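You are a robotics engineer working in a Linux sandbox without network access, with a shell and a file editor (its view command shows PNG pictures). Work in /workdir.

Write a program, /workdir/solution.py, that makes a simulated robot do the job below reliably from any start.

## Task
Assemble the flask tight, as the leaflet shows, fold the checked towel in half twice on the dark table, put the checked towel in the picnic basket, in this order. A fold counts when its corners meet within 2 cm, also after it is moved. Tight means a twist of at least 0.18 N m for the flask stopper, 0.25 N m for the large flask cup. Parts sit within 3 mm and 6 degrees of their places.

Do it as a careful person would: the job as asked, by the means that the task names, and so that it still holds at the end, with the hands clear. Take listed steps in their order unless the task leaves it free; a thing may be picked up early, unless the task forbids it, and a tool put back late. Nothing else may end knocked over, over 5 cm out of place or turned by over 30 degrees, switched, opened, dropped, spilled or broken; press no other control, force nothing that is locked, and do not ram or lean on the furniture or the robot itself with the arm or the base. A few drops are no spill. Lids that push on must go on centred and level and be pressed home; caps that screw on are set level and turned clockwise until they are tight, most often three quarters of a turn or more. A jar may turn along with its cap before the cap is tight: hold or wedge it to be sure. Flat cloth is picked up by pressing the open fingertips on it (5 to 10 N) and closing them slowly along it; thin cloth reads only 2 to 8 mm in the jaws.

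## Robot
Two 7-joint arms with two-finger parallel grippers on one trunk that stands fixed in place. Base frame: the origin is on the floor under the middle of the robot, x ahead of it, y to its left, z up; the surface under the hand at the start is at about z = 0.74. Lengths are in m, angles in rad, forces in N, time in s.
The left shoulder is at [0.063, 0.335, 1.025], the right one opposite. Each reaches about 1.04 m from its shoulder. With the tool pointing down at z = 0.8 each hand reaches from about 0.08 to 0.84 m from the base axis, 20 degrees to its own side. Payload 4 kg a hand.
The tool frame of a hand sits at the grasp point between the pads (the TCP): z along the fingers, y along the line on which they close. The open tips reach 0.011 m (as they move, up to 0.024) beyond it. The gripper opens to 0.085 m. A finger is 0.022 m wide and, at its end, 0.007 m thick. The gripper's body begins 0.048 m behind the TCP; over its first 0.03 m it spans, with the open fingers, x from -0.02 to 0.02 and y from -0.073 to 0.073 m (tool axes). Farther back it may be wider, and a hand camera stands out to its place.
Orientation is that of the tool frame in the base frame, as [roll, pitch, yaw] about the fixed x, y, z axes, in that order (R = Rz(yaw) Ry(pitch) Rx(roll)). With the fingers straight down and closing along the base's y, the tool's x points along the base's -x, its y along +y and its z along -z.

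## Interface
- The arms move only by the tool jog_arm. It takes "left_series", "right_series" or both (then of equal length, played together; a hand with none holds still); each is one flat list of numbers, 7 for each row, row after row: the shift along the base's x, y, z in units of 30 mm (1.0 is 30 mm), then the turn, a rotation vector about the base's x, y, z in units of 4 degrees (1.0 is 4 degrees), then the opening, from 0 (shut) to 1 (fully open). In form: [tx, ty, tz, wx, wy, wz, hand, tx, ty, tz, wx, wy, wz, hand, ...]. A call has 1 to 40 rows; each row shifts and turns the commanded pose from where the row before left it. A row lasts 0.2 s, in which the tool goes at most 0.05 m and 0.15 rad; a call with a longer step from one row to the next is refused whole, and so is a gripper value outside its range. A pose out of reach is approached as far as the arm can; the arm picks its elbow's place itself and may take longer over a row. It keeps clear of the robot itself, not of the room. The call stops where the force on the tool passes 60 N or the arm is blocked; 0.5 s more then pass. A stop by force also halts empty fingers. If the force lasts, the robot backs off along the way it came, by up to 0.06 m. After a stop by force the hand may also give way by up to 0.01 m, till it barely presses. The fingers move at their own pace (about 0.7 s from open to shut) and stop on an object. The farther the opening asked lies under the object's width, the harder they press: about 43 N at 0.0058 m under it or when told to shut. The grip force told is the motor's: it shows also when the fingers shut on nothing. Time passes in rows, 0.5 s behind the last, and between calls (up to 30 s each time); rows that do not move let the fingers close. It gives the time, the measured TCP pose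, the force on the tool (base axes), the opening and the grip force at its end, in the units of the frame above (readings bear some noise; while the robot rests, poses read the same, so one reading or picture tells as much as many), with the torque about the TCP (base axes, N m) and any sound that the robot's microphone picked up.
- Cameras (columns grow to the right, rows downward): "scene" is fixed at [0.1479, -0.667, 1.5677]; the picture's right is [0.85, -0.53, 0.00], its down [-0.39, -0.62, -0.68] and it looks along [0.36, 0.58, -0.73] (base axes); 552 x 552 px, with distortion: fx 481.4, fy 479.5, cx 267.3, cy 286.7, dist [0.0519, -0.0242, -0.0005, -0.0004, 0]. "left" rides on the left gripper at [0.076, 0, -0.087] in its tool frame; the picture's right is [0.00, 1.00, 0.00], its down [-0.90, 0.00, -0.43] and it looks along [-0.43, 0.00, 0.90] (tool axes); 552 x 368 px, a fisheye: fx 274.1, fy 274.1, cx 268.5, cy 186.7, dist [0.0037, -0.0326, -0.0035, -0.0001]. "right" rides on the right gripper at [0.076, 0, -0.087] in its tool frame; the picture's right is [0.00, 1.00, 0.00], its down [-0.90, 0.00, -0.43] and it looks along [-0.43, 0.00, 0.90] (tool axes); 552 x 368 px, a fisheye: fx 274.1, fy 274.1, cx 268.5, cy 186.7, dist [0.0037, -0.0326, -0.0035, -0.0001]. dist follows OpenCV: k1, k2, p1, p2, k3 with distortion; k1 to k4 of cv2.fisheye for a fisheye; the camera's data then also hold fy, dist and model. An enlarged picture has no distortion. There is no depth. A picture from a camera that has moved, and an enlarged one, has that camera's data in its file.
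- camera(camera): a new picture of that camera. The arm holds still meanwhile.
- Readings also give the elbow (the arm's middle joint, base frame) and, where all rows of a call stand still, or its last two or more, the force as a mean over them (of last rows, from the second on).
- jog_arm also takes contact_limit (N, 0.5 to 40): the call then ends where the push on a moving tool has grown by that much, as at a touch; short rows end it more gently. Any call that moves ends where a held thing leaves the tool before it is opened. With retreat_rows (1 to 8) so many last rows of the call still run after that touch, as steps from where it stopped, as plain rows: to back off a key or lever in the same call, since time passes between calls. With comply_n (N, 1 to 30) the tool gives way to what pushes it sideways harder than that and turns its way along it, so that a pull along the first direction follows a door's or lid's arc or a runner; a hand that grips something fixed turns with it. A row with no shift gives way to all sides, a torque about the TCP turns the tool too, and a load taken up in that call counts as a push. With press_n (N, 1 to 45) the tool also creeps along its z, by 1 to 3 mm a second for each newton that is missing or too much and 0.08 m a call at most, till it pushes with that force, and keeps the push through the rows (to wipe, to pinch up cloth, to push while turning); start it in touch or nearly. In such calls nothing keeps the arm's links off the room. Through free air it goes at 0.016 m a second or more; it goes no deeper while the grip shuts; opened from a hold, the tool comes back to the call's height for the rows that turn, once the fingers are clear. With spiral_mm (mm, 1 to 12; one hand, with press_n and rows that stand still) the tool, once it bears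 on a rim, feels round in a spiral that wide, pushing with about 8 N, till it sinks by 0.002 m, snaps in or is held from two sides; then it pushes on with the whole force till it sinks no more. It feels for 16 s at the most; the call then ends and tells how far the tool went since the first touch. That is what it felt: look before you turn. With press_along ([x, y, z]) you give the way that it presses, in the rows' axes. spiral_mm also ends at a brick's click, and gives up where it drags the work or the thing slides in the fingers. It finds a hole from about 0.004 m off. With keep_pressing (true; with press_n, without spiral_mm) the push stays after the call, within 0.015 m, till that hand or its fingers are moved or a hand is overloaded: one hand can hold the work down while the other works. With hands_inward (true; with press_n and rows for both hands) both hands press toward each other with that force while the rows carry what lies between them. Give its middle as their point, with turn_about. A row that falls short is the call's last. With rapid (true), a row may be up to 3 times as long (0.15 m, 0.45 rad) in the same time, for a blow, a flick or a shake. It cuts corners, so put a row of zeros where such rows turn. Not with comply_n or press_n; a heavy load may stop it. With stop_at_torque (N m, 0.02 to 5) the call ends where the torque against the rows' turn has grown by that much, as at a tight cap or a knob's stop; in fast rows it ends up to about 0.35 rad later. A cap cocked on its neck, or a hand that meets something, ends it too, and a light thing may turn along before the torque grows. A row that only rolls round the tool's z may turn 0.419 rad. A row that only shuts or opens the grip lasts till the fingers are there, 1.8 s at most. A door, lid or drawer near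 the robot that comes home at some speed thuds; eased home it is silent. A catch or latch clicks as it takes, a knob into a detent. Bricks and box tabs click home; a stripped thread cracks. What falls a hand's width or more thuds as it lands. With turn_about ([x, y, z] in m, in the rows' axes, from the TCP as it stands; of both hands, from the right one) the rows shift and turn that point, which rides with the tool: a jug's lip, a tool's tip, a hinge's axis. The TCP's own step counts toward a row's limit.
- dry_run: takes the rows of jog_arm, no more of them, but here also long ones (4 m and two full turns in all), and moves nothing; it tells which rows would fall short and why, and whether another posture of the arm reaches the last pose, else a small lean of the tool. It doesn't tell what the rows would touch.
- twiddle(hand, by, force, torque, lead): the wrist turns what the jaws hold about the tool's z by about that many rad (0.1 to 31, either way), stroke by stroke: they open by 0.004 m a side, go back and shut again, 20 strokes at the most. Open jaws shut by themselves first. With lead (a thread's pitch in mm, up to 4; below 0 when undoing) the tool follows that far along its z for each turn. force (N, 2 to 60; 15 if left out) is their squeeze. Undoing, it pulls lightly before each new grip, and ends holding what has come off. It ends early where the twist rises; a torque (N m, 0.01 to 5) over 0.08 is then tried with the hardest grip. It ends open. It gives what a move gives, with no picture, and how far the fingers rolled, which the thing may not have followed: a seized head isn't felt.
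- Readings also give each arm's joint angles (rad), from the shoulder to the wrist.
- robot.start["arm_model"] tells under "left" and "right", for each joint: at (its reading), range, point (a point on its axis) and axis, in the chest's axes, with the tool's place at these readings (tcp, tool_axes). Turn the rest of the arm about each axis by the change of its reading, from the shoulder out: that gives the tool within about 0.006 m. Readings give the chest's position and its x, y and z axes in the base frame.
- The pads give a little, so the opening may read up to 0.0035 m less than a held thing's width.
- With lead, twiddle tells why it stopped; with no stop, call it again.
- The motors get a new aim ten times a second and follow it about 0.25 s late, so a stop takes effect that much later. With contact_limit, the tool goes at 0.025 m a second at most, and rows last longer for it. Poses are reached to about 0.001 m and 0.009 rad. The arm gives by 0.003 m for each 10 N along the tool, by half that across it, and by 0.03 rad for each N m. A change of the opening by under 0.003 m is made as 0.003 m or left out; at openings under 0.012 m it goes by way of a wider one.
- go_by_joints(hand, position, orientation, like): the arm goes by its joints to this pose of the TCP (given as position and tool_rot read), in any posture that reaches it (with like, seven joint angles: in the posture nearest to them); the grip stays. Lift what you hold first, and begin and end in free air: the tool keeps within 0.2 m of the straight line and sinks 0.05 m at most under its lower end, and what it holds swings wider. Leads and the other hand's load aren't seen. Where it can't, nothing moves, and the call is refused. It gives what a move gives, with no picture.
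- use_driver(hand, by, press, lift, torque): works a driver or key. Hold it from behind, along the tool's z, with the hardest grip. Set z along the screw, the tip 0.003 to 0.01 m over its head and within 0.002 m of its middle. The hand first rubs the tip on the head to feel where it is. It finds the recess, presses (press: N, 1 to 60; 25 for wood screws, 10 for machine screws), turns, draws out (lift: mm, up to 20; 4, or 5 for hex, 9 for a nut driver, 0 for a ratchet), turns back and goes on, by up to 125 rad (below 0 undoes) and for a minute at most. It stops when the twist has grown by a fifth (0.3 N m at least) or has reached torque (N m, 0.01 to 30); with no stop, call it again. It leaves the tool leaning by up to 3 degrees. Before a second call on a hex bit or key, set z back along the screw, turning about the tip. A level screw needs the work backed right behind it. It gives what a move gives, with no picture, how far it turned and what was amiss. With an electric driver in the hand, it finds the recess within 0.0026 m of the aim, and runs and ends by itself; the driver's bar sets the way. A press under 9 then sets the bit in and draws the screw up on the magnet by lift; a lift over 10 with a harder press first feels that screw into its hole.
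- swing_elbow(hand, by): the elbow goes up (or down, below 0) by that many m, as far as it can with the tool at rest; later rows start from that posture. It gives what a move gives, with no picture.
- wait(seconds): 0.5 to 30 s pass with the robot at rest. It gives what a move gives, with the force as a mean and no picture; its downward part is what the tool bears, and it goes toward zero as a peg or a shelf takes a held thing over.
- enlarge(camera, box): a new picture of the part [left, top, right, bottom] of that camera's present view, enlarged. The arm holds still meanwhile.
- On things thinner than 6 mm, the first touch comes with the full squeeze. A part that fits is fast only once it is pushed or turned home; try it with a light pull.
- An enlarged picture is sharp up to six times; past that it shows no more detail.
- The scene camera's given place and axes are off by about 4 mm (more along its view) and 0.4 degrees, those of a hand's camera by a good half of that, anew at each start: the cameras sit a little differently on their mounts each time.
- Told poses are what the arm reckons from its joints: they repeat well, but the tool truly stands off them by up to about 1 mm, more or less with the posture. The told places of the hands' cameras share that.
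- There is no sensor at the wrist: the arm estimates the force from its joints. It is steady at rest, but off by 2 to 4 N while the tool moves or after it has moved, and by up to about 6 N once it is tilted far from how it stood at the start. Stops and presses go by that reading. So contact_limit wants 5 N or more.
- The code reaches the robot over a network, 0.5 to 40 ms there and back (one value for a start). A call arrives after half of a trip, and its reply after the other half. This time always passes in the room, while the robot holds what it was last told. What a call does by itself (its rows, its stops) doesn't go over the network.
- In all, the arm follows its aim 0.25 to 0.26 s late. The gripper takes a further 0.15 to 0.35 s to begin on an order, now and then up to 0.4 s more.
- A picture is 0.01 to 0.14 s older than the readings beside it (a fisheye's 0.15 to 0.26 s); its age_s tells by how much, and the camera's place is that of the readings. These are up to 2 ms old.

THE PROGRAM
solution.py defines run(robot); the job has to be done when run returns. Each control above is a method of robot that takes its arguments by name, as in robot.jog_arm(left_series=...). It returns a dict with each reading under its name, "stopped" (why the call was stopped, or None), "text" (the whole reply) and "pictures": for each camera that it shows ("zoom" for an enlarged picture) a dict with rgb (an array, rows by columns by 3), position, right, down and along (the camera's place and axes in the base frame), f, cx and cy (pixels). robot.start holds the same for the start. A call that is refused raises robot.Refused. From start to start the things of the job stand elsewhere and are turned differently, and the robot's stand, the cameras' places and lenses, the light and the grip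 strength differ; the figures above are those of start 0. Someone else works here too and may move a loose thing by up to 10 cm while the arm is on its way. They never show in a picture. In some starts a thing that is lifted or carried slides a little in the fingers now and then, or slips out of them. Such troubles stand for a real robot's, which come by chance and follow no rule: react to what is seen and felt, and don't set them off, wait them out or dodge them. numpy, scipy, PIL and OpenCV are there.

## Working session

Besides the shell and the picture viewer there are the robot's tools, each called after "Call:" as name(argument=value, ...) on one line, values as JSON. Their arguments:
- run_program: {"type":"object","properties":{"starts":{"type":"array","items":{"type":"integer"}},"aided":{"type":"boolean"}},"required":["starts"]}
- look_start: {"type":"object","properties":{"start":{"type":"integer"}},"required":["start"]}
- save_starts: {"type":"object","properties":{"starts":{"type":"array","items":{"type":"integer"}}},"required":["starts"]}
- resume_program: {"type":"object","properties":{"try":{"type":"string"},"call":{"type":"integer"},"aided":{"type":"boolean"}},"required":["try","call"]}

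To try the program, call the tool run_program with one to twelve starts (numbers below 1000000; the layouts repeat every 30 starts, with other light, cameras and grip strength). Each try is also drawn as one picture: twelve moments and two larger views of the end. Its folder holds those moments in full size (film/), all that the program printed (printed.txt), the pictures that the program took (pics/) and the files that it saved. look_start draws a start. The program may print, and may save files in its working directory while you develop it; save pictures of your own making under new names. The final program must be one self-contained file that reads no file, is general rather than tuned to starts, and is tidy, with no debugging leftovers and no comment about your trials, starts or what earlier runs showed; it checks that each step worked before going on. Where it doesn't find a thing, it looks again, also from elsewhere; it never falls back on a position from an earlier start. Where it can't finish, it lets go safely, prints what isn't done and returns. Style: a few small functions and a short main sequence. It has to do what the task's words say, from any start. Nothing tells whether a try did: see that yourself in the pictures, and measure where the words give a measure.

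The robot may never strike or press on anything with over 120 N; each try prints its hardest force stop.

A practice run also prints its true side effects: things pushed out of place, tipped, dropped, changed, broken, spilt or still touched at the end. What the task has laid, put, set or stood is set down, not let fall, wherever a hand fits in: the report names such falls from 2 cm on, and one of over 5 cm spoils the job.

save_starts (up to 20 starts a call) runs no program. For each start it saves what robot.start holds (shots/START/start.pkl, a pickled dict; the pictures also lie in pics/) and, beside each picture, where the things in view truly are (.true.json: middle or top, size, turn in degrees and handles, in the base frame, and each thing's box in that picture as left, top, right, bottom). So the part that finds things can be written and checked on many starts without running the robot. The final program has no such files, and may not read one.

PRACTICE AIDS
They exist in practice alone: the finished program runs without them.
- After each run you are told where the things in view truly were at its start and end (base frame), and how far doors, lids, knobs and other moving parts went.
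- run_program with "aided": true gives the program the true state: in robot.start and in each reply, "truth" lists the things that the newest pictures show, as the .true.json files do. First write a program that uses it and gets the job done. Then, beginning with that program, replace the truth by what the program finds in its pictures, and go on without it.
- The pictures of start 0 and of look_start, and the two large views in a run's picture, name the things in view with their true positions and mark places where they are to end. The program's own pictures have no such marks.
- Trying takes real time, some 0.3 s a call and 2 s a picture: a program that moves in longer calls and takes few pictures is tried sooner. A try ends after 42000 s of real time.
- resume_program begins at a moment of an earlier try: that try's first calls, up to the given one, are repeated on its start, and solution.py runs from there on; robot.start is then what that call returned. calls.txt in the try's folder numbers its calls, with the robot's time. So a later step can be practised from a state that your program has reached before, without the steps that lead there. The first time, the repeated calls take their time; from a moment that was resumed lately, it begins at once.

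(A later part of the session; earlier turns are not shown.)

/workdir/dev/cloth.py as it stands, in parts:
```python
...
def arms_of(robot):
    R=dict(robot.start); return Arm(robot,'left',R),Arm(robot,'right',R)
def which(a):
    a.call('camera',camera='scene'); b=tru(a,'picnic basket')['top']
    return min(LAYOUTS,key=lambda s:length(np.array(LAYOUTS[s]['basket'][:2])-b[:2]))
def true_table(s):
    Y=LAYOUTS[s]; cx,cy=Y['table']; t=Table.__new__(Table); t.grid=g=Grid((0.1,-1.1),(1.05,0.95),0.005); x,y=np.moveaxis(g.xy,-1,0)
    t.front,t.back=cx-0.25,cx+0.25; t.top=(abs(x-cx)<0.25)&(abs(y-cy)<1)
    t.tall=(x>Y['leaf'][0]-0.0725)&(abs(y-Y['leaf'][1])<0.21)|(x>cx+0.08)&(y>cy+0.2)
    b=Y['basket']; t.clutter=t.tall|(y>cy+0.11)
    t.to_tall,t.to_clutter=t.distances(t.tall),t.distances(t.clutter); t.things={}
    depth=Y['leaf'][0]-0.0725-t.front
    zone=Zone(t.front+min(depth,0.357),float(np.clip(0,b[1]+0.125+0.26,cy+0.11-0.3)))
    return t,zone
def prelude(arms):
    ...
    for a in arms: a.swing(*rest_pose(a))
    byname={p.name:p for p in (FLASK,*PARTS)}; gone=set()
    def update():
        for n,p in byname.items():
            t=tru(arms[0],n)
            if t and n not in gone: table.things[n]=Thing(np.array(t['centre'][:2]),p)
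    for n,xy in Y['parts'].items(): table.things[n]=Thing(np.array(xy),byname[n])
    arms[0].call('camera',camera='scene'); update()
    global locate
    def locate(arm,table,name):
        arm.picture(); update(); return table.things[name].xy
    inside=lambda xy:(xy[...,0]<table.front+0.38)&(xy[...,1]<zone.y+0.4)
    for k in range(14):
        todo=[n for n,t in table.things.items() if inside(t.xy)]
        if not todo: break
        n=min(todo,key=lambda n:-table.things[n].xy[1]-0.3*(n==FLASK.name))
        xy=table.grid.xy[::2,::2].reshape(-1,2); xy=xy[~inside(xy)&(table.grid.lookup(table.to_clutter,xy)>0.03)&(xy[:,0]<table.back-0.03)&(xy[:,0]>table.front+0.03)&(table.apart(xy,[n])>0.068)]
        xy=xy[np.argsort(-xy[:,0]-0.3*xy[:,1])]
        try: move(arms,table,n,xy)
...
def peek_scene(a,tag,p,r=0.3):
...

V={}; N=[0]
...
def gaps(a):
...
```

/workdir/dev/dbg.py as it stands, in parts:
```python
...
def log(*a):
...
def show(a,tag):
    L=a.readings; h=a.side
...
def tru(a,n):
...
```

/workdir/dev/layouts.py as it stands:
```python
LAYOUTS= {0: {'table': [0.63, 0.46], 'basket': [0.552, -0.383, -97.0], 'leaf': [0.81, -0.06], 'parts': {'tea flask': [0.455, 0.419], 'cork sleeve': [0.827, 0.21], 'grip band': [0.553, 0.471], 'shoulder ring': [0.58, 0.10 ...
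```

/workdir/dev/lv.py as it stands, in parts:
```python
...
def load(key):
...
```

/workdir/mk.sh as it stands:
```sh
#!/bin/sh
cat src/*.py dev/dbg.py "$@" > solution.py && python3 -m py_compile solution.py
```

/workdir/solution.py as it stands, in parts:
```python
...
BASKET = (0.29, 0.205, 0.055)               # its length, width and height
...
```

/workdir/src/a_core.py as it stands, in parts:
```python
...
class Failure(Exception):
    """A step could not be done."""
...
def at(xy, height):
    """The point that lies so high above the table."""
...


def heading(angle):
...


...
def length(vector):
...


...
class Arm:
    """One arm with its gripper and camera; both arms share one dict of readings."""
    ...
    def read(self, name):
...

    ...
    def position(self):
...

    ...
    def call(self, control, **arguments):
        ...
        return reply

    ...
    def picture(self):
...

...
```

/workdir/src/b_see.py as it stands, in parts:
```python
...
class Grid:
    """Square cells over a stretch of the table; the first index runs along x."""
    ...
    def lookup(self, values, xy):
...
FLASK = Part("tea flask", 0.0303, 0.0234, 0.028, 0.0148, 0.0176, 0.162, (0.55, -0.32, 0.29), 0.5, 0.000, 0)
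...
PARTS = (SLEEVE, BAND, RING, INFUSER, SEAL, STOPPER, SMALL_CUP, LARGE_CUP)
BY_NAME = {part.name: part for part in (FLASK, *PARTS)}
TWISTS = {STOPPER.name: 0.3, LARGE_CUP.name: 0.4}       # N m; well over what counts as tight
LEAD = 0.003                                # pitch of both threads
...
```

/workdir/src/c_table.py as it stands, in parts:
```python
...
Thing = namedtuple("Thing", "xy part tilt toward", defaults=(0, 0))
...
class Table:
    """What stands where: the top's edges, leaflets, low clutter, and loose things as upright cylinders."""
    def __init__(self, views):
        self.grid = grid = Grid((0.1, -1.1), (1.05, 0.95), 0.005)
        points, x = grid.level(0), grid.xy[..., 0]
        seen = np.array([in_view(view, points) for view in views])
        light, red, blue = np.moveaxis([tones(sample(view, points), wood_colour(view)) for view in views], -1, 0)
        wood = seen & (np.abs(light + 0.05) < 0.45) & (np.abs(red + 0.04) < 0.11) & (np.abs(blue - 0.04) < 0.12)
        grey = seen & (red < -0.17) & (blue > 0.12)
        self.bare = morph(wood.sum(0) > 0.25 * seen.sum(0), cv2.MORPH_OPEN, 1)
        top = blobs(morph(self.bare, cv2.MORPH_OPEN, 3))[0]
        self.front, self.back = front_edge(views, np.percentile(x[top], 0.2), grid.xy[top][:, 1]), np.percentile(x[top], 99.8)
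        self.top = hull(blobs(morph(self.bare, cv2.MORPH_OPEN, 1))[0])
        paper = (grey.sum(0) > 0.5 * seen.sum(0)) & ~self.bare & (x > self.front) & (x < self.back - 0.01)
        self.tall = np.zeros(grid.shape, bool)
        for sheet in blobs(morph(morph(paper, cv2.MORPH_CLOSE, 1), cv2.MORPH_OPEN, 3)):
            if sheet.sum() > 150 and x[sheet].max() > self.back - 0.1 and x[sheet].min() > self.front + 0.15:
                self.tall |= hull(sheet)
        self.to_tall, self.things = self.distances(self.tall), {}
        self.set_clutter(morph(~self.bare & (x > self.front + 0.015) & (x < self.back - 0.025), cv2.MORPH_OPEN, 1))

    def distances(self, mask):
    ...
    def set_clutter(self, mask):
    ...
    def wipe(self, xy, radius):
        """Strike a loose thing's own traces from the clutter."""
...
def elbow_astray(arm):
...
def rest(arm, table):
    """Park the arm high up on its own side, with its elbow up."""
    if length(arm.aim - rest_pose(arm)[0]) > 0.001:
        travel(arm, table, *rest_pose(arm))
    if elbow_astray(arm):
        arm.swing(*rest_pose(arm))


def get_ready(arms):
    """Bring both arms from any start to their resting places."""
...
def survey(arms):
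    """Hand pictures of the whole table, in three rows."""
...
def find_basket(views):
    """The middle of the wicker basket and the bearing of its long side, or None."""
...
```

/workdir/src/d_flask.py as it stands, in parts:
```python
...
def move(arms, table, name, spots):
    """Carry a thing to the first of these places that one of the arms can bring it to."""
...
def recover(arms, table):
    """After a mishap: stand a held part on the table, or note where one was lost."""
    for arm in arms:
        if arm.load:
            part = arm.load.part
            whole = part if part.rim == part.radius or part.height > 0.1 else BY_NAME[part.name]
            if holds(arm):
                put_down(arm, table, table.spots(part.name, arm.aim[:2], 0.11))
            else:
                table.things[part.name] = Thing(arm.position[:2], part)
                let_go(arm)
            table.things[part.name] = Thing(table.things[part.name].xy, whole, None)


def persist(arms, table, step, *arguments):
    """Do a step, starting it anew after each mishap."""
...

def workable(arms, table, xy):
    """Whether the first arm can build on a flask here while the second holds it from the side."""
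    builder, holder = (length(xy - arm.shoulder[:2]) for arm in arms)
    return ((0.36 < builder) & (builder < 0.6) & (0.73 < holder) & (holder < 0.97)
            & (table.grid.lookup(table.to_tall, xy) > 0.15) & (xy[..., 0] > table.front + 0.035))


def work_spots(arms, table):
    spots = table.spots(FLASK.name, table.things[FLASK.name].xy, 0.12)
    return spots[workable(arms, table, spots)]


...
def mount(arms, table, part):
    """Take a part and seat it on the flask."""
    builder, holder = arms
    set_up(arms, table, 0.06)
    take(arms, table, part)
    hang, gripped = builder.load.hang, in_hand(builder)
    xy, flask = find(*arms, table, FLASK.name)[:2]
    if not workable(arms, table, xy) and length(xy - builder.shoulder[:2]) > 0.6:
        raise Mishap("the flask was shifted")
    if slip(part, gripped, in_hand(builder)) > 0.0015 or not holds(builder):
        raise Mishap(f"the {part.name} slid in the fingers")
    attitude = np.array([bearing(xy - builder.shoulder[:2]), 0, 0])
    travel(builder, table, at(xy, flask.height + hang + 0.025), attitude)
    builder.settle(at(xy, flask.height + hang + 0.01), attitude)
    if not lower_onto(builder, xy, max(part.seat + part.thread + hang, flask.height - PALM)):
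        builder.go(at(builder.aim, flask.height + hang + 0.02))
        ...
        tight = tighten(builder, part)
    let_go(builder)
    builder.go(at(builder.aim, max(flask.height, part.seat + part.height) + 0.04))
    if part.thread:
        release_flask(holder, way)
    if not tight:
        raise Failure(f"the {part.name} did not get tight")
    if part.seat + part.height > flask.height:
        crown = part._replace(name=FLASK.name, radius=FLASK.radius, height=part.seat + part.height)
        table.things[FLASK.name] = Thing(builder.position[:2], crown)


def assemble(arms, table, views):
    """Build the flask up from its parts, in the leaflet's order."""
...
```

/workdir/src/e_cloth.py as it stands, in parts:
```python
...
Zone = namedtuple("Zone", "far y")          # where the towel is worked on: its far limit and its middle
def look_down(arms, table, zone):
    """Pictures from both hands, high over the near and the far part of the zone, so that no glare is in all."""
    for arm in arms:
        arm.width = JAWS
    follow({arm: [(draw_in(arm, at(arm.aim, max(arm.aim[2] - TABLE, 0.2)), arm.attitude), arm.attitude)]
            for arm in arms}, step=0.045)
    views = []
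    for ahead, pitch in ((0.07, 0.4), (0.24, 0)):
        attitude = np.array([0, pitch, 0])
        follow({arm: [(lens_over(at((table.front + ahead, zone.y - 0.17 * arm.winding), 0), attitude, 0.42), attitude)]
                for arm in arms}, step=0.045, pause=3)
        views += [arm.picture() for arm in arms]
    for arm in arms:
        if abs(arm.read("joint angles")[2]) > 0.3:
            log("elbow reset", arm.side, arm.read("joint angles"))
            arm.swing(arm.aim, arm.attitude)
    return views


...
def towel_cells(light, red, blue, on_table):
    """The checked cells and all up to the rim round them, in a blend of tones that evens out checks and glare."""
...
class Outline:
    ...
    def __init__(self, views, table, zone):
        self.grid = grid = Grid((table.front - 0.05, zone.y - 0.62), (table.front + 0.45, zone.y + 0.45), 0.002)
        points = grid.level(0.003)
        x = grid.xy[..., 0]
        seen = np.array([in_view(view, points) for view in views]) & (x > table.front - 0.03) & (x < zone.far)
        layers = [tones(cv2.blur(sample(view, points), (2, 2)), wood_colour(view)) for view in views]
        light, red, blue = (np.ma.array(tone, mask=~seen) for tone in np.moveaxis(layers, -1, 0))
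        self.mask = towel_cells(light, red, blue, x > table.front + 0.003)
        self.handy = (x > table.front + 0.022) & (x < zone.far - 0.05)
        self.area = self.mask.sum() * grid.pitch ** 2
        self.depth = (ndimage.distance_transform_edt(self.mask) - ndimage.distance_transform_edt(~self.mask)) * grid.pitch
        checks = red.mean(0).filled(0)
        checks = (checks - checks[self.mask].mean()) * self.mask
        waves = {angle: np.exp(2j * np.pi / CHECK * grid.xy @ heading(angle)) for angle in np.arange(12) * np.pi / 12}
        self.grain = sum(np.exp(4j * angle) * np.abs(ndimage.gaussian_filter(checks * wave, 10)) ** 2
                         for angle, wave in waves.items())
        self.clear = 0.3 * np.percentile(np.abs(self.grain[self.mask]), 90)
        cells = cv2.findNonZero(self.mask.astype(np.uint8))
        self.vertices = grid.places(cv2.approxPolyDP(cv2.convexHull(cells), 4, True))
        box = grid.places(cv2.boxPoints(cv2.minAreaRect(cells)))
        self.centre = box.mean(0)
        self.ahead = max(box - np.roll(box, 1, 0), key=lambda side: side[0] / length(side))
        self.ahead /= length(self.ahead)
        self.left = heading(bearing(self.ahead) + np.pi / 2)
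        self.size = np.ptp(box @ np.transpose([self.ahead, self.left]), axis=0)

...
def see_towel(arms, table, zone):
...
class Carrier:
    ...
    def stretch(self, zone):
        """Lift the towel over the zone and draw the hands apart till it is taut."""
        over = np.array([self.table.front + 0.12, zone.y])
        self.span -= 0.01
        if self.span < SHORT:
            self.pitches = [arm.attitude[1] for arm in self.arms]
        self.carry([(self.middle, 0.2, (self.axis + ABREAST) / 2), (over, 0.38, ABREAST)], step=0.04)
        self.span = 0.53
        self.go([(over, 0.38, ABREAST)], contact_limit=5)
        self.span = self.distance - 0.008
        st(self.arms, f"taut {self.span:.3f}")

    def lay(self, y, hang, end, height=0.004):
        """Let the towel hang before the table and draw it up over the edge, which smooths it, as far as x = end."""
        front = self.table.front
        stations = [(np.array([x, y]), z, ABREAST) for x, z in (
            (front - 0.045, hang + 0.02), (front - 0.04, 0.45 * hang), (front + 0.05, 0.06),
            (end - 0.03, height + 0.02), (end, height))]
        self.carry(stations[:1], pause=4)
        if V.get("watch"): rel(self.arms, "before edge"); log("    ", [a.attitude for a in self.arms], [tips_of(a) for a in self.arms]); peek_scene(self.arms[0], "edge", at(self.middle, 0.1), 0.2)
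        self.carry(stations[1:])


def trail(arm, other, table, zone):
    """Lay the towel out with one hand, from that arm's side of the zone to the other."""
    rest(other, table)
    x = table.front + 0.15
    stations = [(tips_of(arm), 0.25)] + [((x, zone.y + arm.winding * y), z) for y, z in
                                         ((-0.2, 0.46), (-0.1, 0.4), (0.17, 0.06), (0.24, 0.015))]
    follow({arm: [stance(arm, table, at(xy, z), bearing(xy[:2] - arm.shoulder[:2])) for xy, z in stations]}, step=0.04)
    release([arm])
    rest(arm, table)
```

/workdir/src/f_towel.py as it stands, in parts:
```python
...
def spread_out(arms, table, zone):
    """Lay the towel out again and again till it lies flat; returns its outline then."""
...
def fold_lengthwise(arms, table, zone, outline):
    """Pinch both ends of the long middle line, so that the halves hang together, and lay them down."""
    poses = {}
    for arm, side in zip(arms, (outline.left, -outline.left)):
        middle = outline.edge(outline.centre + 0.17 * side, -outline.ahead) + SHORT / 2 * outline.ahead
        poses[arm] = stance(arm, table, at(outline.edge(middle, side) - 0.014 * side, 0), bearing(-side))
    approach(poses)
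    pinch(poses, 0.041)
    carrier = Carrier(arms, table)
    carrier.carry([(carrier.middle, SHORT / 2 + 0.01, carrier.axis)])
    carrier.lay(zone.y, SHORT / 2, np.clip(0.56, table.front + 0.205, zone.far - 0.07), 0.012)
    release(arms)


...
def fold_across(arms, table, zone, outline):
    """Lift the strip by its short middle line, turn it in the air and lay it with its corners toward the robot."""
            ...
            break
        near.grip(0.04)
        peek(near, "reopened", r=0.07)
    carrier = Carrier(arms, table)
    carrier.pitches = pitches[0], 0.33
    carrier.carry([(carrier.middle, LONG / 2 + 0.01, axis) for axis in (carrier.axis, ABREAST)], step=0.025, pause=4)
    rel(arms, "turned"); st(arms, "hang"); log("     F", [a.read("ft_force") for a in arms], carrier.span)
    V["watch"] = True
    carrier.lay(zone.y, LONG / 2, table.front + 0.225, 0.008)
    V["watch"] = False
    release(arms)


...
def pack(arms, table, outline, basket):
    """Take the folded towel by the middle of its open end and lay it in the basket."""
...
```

```bash
cd /workdir && python3 - <<'EOF'
import re
def sub(f,a,b,n=1):
    s=open(f).read(); assert s.count(a)>=1,(f,a); assert n==0 or s.count(a)==n,(f,a,s.count(a)); open(f,'w').write(s.replace(a,b))
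d='src/d_flask.py'
sub(d,'''            whole = part if part.rim == part.radius or part.height > 0.1 else BY_NAME[part.name]
''','')
sub(d,"Thing(table.things[part.name].xy, whole, None)","Thing(table.things[part.name].xy, table.parts[part.name], None)")
sub(d,'''def workable(arms, table, xy):
    """Whether the first arm can build on a flask here while the second holds it from the side."""
    builder, holder = (length(xy - arm.shoulder[:2]) for arm in arms)
    return ((0.36 < builder) & (builder < 0.6) & (0.73 < holder) & (holder < 0.97)
            & (table.grid.lookup(table.to_tall, xy) > 0.15) & (xy[..., 0] > table.front + 0.035))
''','''def workable(arms, table, xy, margin=0.0):
    """Whether the first arm can build on a flask here while the second holds it from the side."""
    builder, holder = (length(xy - arm.shoulder[:2]) for arm in arms)
    return np.min([builder - 0.355, 0.605 - builder, holder - 0.725, 0.975 - holder,
                   table.grid.lookup(table.to_tall, xy) - 0.145, xy[..., 0] - table.front - 0.04], 0) > margin
''')
sub(d,"spots[workable(arms, table, spots)]","spots[workable(arms, table, spots, 0.007)]")
sub(d,"if not workable(arms, table, xy) and length(xy - builder.shoulder[:2]) > 0.6:","if not workable(arms, table, xy):")
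sub(d,'''        crown = part._replace(name=FLASK.name, radius=FLASK.radius, height=part.seat + part.height)
        table.things[FLASK.name] = Thing(builder.position[:2], crown)''','''        table.parts[FLASK.name] = part._replace(name=FLASK.name, radius=FLASK.radius, height=part.seat + part.height)
        table.things[FLASK.name] = Thing(builder.position[:2], table.parts[FLASK.name])''')
sub('src/b_see.py',"BY_NAME = {part.name: part for part in (FLASK, *PARTS)}\n","")
c='src/c_table.py'
sub(c,"        self.to_tall, self.things = self.distances(self.tall), {}\n","        self.to_tall, self.things = self.distances(self.tall), {}\n        self.parts = {part.name: part for part in (FLASK, *PARTS)}\n")
e='src/e_cloth.py'
sub(e,"((0.07, 0.4), (0.24, 0))","((0.08, 0.4), (0.25, 0))")
sub(e,"Grid((table.front - 0.05, zone.y - 0.62), (table.front + 0.45, zone.y + 0.45), 0.002)","Grid((table.front - 0.04, zone.y - 0.62), (table.front + 0.46, zone.y + 0.45), 0.002)")
sub(e,"(x > table.front - 0.03) & (x < zone.far)","(x > table.front - 0.02) & (x < zone.far)")
sub(e,"towel_cells(light, red, blue, x > table.front + 0.003)","towel_cells(light, red, blue, x > table.front + 0.008)")
sub(e,"self.handy = (x > table.front + 0.022) & (x < zone.far - 0.05)","self.handy = (x > table.front + 0.03) & (x < zone.far - 0.05) & (table.grid.lookup(table.to_clutter, grid.xy) > 0.035)")
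sub(e,"self.table.front + 0.12,","self.table.front + 0.13,")
sub(e,"(front - 0.045, hang + 0.02), (front - 0.04, 0.45 * hang), (front + 0.05, 0.06),","(front - 0.045, hang + 0.02), (front - 0.04, 0.45 * hang), (front + 0.06, 0.06),")
sub(e,"x = table.front + 0.15","x = table.front + 0.16")
sub(e,'''        if abs(arm.read("joint angles")[2]) > 0.3:''','''        if elbow_astray(arm):''')
f='src/f_towel.py'
sub(f,"table.front + 0.205","table.front + 0.215")
sub(f,"table.front + 0.225","table.front + 0.235")
EOF
grep -h "fingers rolled" -r runs/017_start2/*.txt | head -3; grep -n "rolled" dev/old_d_055.py; python3 -c "
import pickle;s=pickle.load(open('shots/0/start.pkl','rb'));print(s.keys())"; ls shots/0 shots/0/pics; python3 -c "
import json;d=json.load(open('shots/0/pics/000_scene.true.json'));print(str(d)[:1800])"; cat runs/056_start16/printed.txt | head; ls runs/056_start16
```

```text
      > fingers rolled: 12.601
      > fingers rolled: 9.46
dict_keys(['stopped', 'text', 'clock', 'left_position', 'left_tool_rot', 'left_ft_force', 'left_ft_torque', 'left_opening', 'left_finger_force', 'left_joint angles', 'left_elbow', 'right_position', 'right_tool_rot', 'right_ft_force', 'right_ft_torque', 'right_opening', 'right_finger_force', 'right_joint angles', 'right_elbow', 'chest position', 'chest axes', 'pictures', 'arm_model'])
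shots/0:
pics
start.pkl

shots/0/pics:
000_left.json
000_left.png
000_left.true.json
000_right.json
000_right.png
000_right.true.json
000_scene.json
000_scene.png
000_scene.true.json
{'time_s': 0.0, 'things': [{'name': 'tea flask', 'centre': [0.455, 0.419, 0.821], 'size': [0.06, 0.06, 0.162], 'yaw': 79.0, 'tilt': 0, 'foot_top_z': [0.74, 0.902], 'box': [133, 148, 163, 210]}, {'name': 'cork sleeve', 'centre': [0.827, 0.21, 0.77], 'size': [0.061, 0.061, 0.06], 'yaw': 154.0, 'tilt': 0, 'foot_top_z': [0.74, 0.8], 'box': [294, 175, 316, 206]}, {'name': 'grip band', 'centre': [0.553, 0.471, 0.749], 'size': [0.061, 0.061, 0.018], 'yaw': -159.0, 'tilt': 0, 'foot_top_z': [0.74, 0.758], 'box': [165, 172, 187, 189]}, {'name': 'shoulder ring', 'centre': [0.58, 0.103, 0.745], 'size': [0.057, 0.057, 0.01], 'yaw': -107.0, 'tilt': 0, 'foot_top_z': [0.74, 0.75], 'box': [237, 242, 260, 260]}, {'name': 'leaf infuser', 'centre': [0.772, 0.399, 0.765], 'size': [0.035, 0.035, 0.05], 'yaw': -30.0, 'tilt': 0, 'foot_top_z': [0.74, 0.79], 'box': [247, 154, 259, 175]}, {'name': 'stopper seal', 'centre': [0.671, 0.438, 0.746], 'size': [0.035, 0.035, 0.012], 'yaw': -28.0, 'tilt': 0, 'foot_top_z': [0.74, 0.752], 'box': [212, 169, 223, 178]}, {'name': 'small flask cup', 'centre': [0.574, 0.295, 0.764], 'size': [0.044, 0.044, 0.048], 'yaw': -39.0, 'tilt': 0, 'foot_top_z': [0.74, 0.788], 'box': [201, 194, 219, 218]}, {'name': 'flask stopper', 'centre': [0.437, 0.157, 0.751], 'size': [0.035, 0.035, 0.023], 'yaw': 141.0, 'tilt': 0, 'foot_top_z': [0.74, 0.763], 'box': [179, 250, 194, 264]}, {'name': 'large flask cup', 'centre': [0.476, 0.258, 0.771], 'size': [0.054, 0.054, 0.062], 'yaw': -36.0, 'tilt': 0, 'foot_top_z': [0.74, 0.802], 'box': [170, 208, 195, 240]}, {'name': 'checked towel', 'centre': [0.52, -0.082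, 0.762], 'corners': [[0.599, -0.019, 0.78], [0.404, -0.037, 0.753], [0.451, -0.166, 0.752], [0.609, -0.141, 0.748]], 'top_z': 0.803, 'own_corners': [[0.526, -0.019, 0.741], [0.
calls.txt
drops.pkl
film
film.png
log.txt
pics
printed.txt
solution.py
```

```bash
cd /workdir && cat > src/g_main.py <<'EOF'


# ---------------------------------------------------------------- the job

def basket_cells(table, basket, outset=0.0):
    centre, angle = basket
    along, across = np.moveaxis((table.grid.xy - centre) @ np.transpose([heading(angle), heading(angle + np.pi / 2)]), -1, 0)
    return (np.abs(along) < BASKET[0] / 2 + outset) & (np.abs(across) < BASKET[1] / 2 + outset)


def towel_zone(table, basket):
    """The stretch between the basket and the things on the left; the towel is struck from the clutter."""
    x, y = np.moveaxis(table.grid.xy, -1, 0)
    table.set_clutter(table.clutter & (y > basket[0][1] + 0.6) | basket_cells(table, basket))
    left = y[table.clutter & ~table.tall & (y > basket[0][1] + 0.6) & (x < table.front + 0.33)].min(initial=9)
    middle = max(basket[0][1] + 0.385, min(0, left - 0.3))
    return Zone(min(table.front + 0.367, x[table.tall & (np.abs(y - middle) < 0.3)].min(initial=9) - 0.004), middle)


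def park_flask(arms, table, zone):
    """Stand the flask well away from the zone, unless it is there already."""
    def distance(xy):
        return np.hypot(np.maximum(xy[..., 0] - zone.far, 0), np.maximum(xy[..., 1] - zone.y - 0.25, 0)).clip(0, 0.22)

    flask = table.things[FLASK.name]
    if flask.tilt != 0 or distance(flask.xy) < 0.22:
        spots = table.spots(FLASK.name, flask.xy, 0)
        move(arms, table, FLASK.name, spots[np.argsort(-distance(spots), kind="stable")])


def prepare_towel_work(arms, flask):
    """Survey the table anew and make room on it; returns (table, zone, basket)."""
    for _ in range(3):
        views = survey(arms)
        table, basket = Table(views), find_basket(views)
        pickle.dump(views, open("survey2.pkl", "wb"))
        if basket:
            table.parts[FLASK.name], table.things[FLASK.name] = flask.part, flask
            table.wipe(flask.xy, FLASK.radius)
            zone = towel_zone(table, basket)
            log("zone", zone, table.front, table.back, basket, "true", true_table(V["layout"])[1], LAYOUTS[V["layout"]]["table"], LAYOUTS[V["layout"]]["basket"])
            for arm in arms:
                rest(arm, table)
            persist(arms, table, park_flask, zone)
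            log("parked", table.things[FLASK.name].xy, arms[0].readings["clock"])
            for arm in arms:
                rest(arm, table)
            return table, zone, basket
    raise Failure("the basket is nowhere to be seen")


def do_job(arms, done):
    get_ready(arms)
    views = survey(arms)
    pickle.dump(views, open("survey.pkl", "wb"))
    table = Table(views)
    assemble(arms, table, views)
    done()
    for arm in arms:
        rest(arm, table)
    table, zone, basket = prepare_towel_work(arms, table.things[FLASK.name])
    outline = spread_out(arms, table, zone)
    fold_lengthwise(arms, table, zone, outline)
    outline = see_towel(arms, table, zone); gaps(arms[0])
    fold_across(arms, table, zone, outline)
    outline = see_towel(arms, table, zone); gaps(arms[0])
    done()
    table.set_clutter(table.clutter & ~basket_cells(table, basket, 0.01))
    pack(arms, table, outline, basket)
    rest(arms[1], table)
    gaps(arms[0]); peek_scene(arms[0], "end", at(basket[0], 0), 0.2)
    done()


def run(robot):
    readings = dict(robot.start)
    arms = Arm(robot, "left", readings), Arm(robot, "right", readings)
    to_do = ["assemble the flask", "fold the towel twice", "put the towel in the basket"]
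    begin(arms)
    try:
        do_job(arms, lambda: to_do.pop(0))
    except (Failure, robot.Refused) as failure:
        print(f"Not done: {', '.join(to_do)} ({failure}).")
        log("FAILED", failure); show(arms[0], "end"); show(arms[1], "end")
EOF
python3 - <<'EOF'
import re
def sub(f,a,b,n=1):
    s=open(f).read(); assert s.count(a)>=1,(f,a); assert n==0 or s.count(a)==n,(f,a,s.count(a)); open(f,'w').write(s.replace(a,b))
f='/workdir/dev/cloth.py'
sub(f,"t.front,t.back=cx-0.25,cx+0.25; t.top=(abs(x-cx)<0.25)&(abs(y-cy)<1)","t.front,t.back=cx-0.26,cx+0.25; t.top=(abs(x-cx)<0.26)&(abs(y-cy)<1); t.parts={p.name:p for p in (FLASK,*PARTS)}")
sub(f,"min(depth,0.357)","min(depth,0.367)")
sub(f,"""    global locate
    def locate(arm,table,name):
        arm.picture(); update(); return table.things[name].xy""","""    global locate
    def locate(arm,table,name):
        arm.picture(); update(); return table.things[name]""")
open(f,'a').write('''
def begin(arms):
    V['layout']=s=which(arms[0]) if 'truth' in arms[0].readings else 0; log('layout',s,LAYOUTS[s]['table'])
def miss(arm,name,xy,first=False):
    if first: return np.round(1000*(xy[:2]-LAYOUTS[V['layout']]['parts'][name])).astype(int)
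    t=tru(arm,name); return None if t is None else (np.round(1000*(xy[:2]-t['centre'][:2]),1),t.get('tilt'))
''')
EOF
cat > /tmp/x.py <<'EOF'
def run(robot):
    arms=arms_of(robot); get_ready(arms); r=arms[0].call('twiddle',hand='left',by=0.3,force=20,torque=0.3,lead=3); log([k for k in r if not k.startswith(('left','right'))]); log(r['text'][-400:])
    views=survey(arms); pickle.dump(views,open('survey.pkl','wb')); begin(arms); t=Table(views); b=find_basket(views); log(t.front,t.back,b,towel_zone(t,b))
EOF
./mk.sh dev/layouts.py dev/cloth.py /tmp/x.py && echo ok
```

```text
ok
```

Call:
run_program(starts=[9], aided=true)

```text
start 9: the program ran to its end; ended at 46 s after 43 calls; force stops 0; side effects: none; picture: runs/057_start9/film.png
truly, at the start (base frame, m): tea flask middle [0.755, 0.295, 0.821], turned 164.0 degrees; cork sleeve middle [0.644, 0.451, 0.77], turned -117.0 degrees; grip band middle [0.453, 0.292, 0.749], turned -87.0 degrees; shoulder ring middle [0.481, 0.078, 0.745], turned 1.0 degrees; leaf infuser middle [0.556, -0.004, 0.765], turned -19.0 degrees; stopper seal middle [0.473, 0.384, 0.746], turned 42.0 degrees; small flask cup middle [0.574, 0.334, 0.764], turned -129.0 degrees; flask stopper middle [0.544, 0.22, 0.751], turned 132.0 degrees; large flask cup middle [0.597, 0.106, 0.771], turned 83.0 degrees; checked towel middle [0.528, -0.172, 0.763], its own corners [[0.547, -0.108, 0.741], [0.615, -0.27, 0.776], [0.547, -0.176, 0.793], [0.495, -0.063, 0.741]], 25% lying open; dark table top [0.58, 0.41, 0.74], turned -90.0 degrees; picnic basket top [0.564, -0.42, 0.745], turned -90.0 degrees; flask leaflet middle [0.762, -0.076, 0.883], turned -90.0 degrees
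truly, at the end (base frame, m): tea flask middle [0.755, 0.295, 0.821], turned 164.0 degrees; cork sleeve middle [0.644, 0.451, 0.77], turned -117.0 degrees; grip band middle [0.453, 0.292, 0.749], turned -87.0 degrees; shoulder ring middle [0.481, 0.078, 0.745], turned 1.0 degrees; leaf infuser middle [0.556, -0.004, 0.765], turned -19.0 degrees; stopper seal middle [0.473, 0.384, 0.746], turned 42.0 degrees; small flask cup middle [0.574, 0.334, 0.764], turned -129.0 degrees; flask stopper middle [0.544, 0.22, 0.751], turned 132.0 degrees; large flask cup middle [0.597, 0.106, 0.771], turned 83.0 degrees; checked towel middle [0.528, -0.172, 0.763], its own corners [[0.547, -0.108, 0.741], [0.615, -0.27, 0.776], [0.547, -0.176, 0.793], [0.495, -0.063, 0.741]], 25% lying open; dark table top [0.58, 0.41, 0.74], turned -90.0 degrees; picnic basket top [0.564, -0.42, 0.745], turned -90.0 degrees; ball holder middle [0.475, -0.95, 0.75], turned -90.0 degrees; flask leaflet middle [0.762, -0.076, 0.883], turned -90.0 degrees; dryer ball middle [0.41, -1.06, 0.763], turned -90.0 degrees
```

```bash
cd /workdir && cat runs/057*/log.txt
```

```text
['stopped', 'text', 'clock', 'chest position', 'chest axes', 'fingers rolled', 'strokes', 'truth', 'pictures']
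force: [0.11, 2.65, 0.24]
right_ft_torque: [-0.4, 0.26, -0.06]
right_opening: 0.0852
right_finger_force: 0.0
right_joint angles: [-0.412, 0.112, 0.019, 1.506, -0.044, 1.433, 0.431]
right_elbow: [0.101, -0.3539, 1.4429]
chest position: [-0.0001, 0.0001, 1.0247]
chest axes: [[1.0, 0.0, 0.0], [0.0, 1.0, 0.0], [0.0, 0.0, 1.0]]
fingers rolled: 0.0
strokes: 0
stopped: the jaws are shut, and hold nothing
layout 9 [0.58, 0.41]
basket [ 0.567  -0.4225  0.    ] [ 0.5686 -0.4219  0.0093] [0.1839 0.0449 0.2517 0.1178]
0.32 0.835 (array([ 0.5686, -0.4219]), np.float64(0.009339260233012334)) Zone(far=np.float64(0.6870000000000002), y=np.float64(-0.036873883016311004))
```

```bash
cd /workdir && ./mk.sh dev/layouts.py dev/cloth.py && echo ok && python3 -m pyflakes solution.py 2>/dev/null | head -20; grep -n "^def run" solution.py
```

```text
ok
1700:def run(robot):
```

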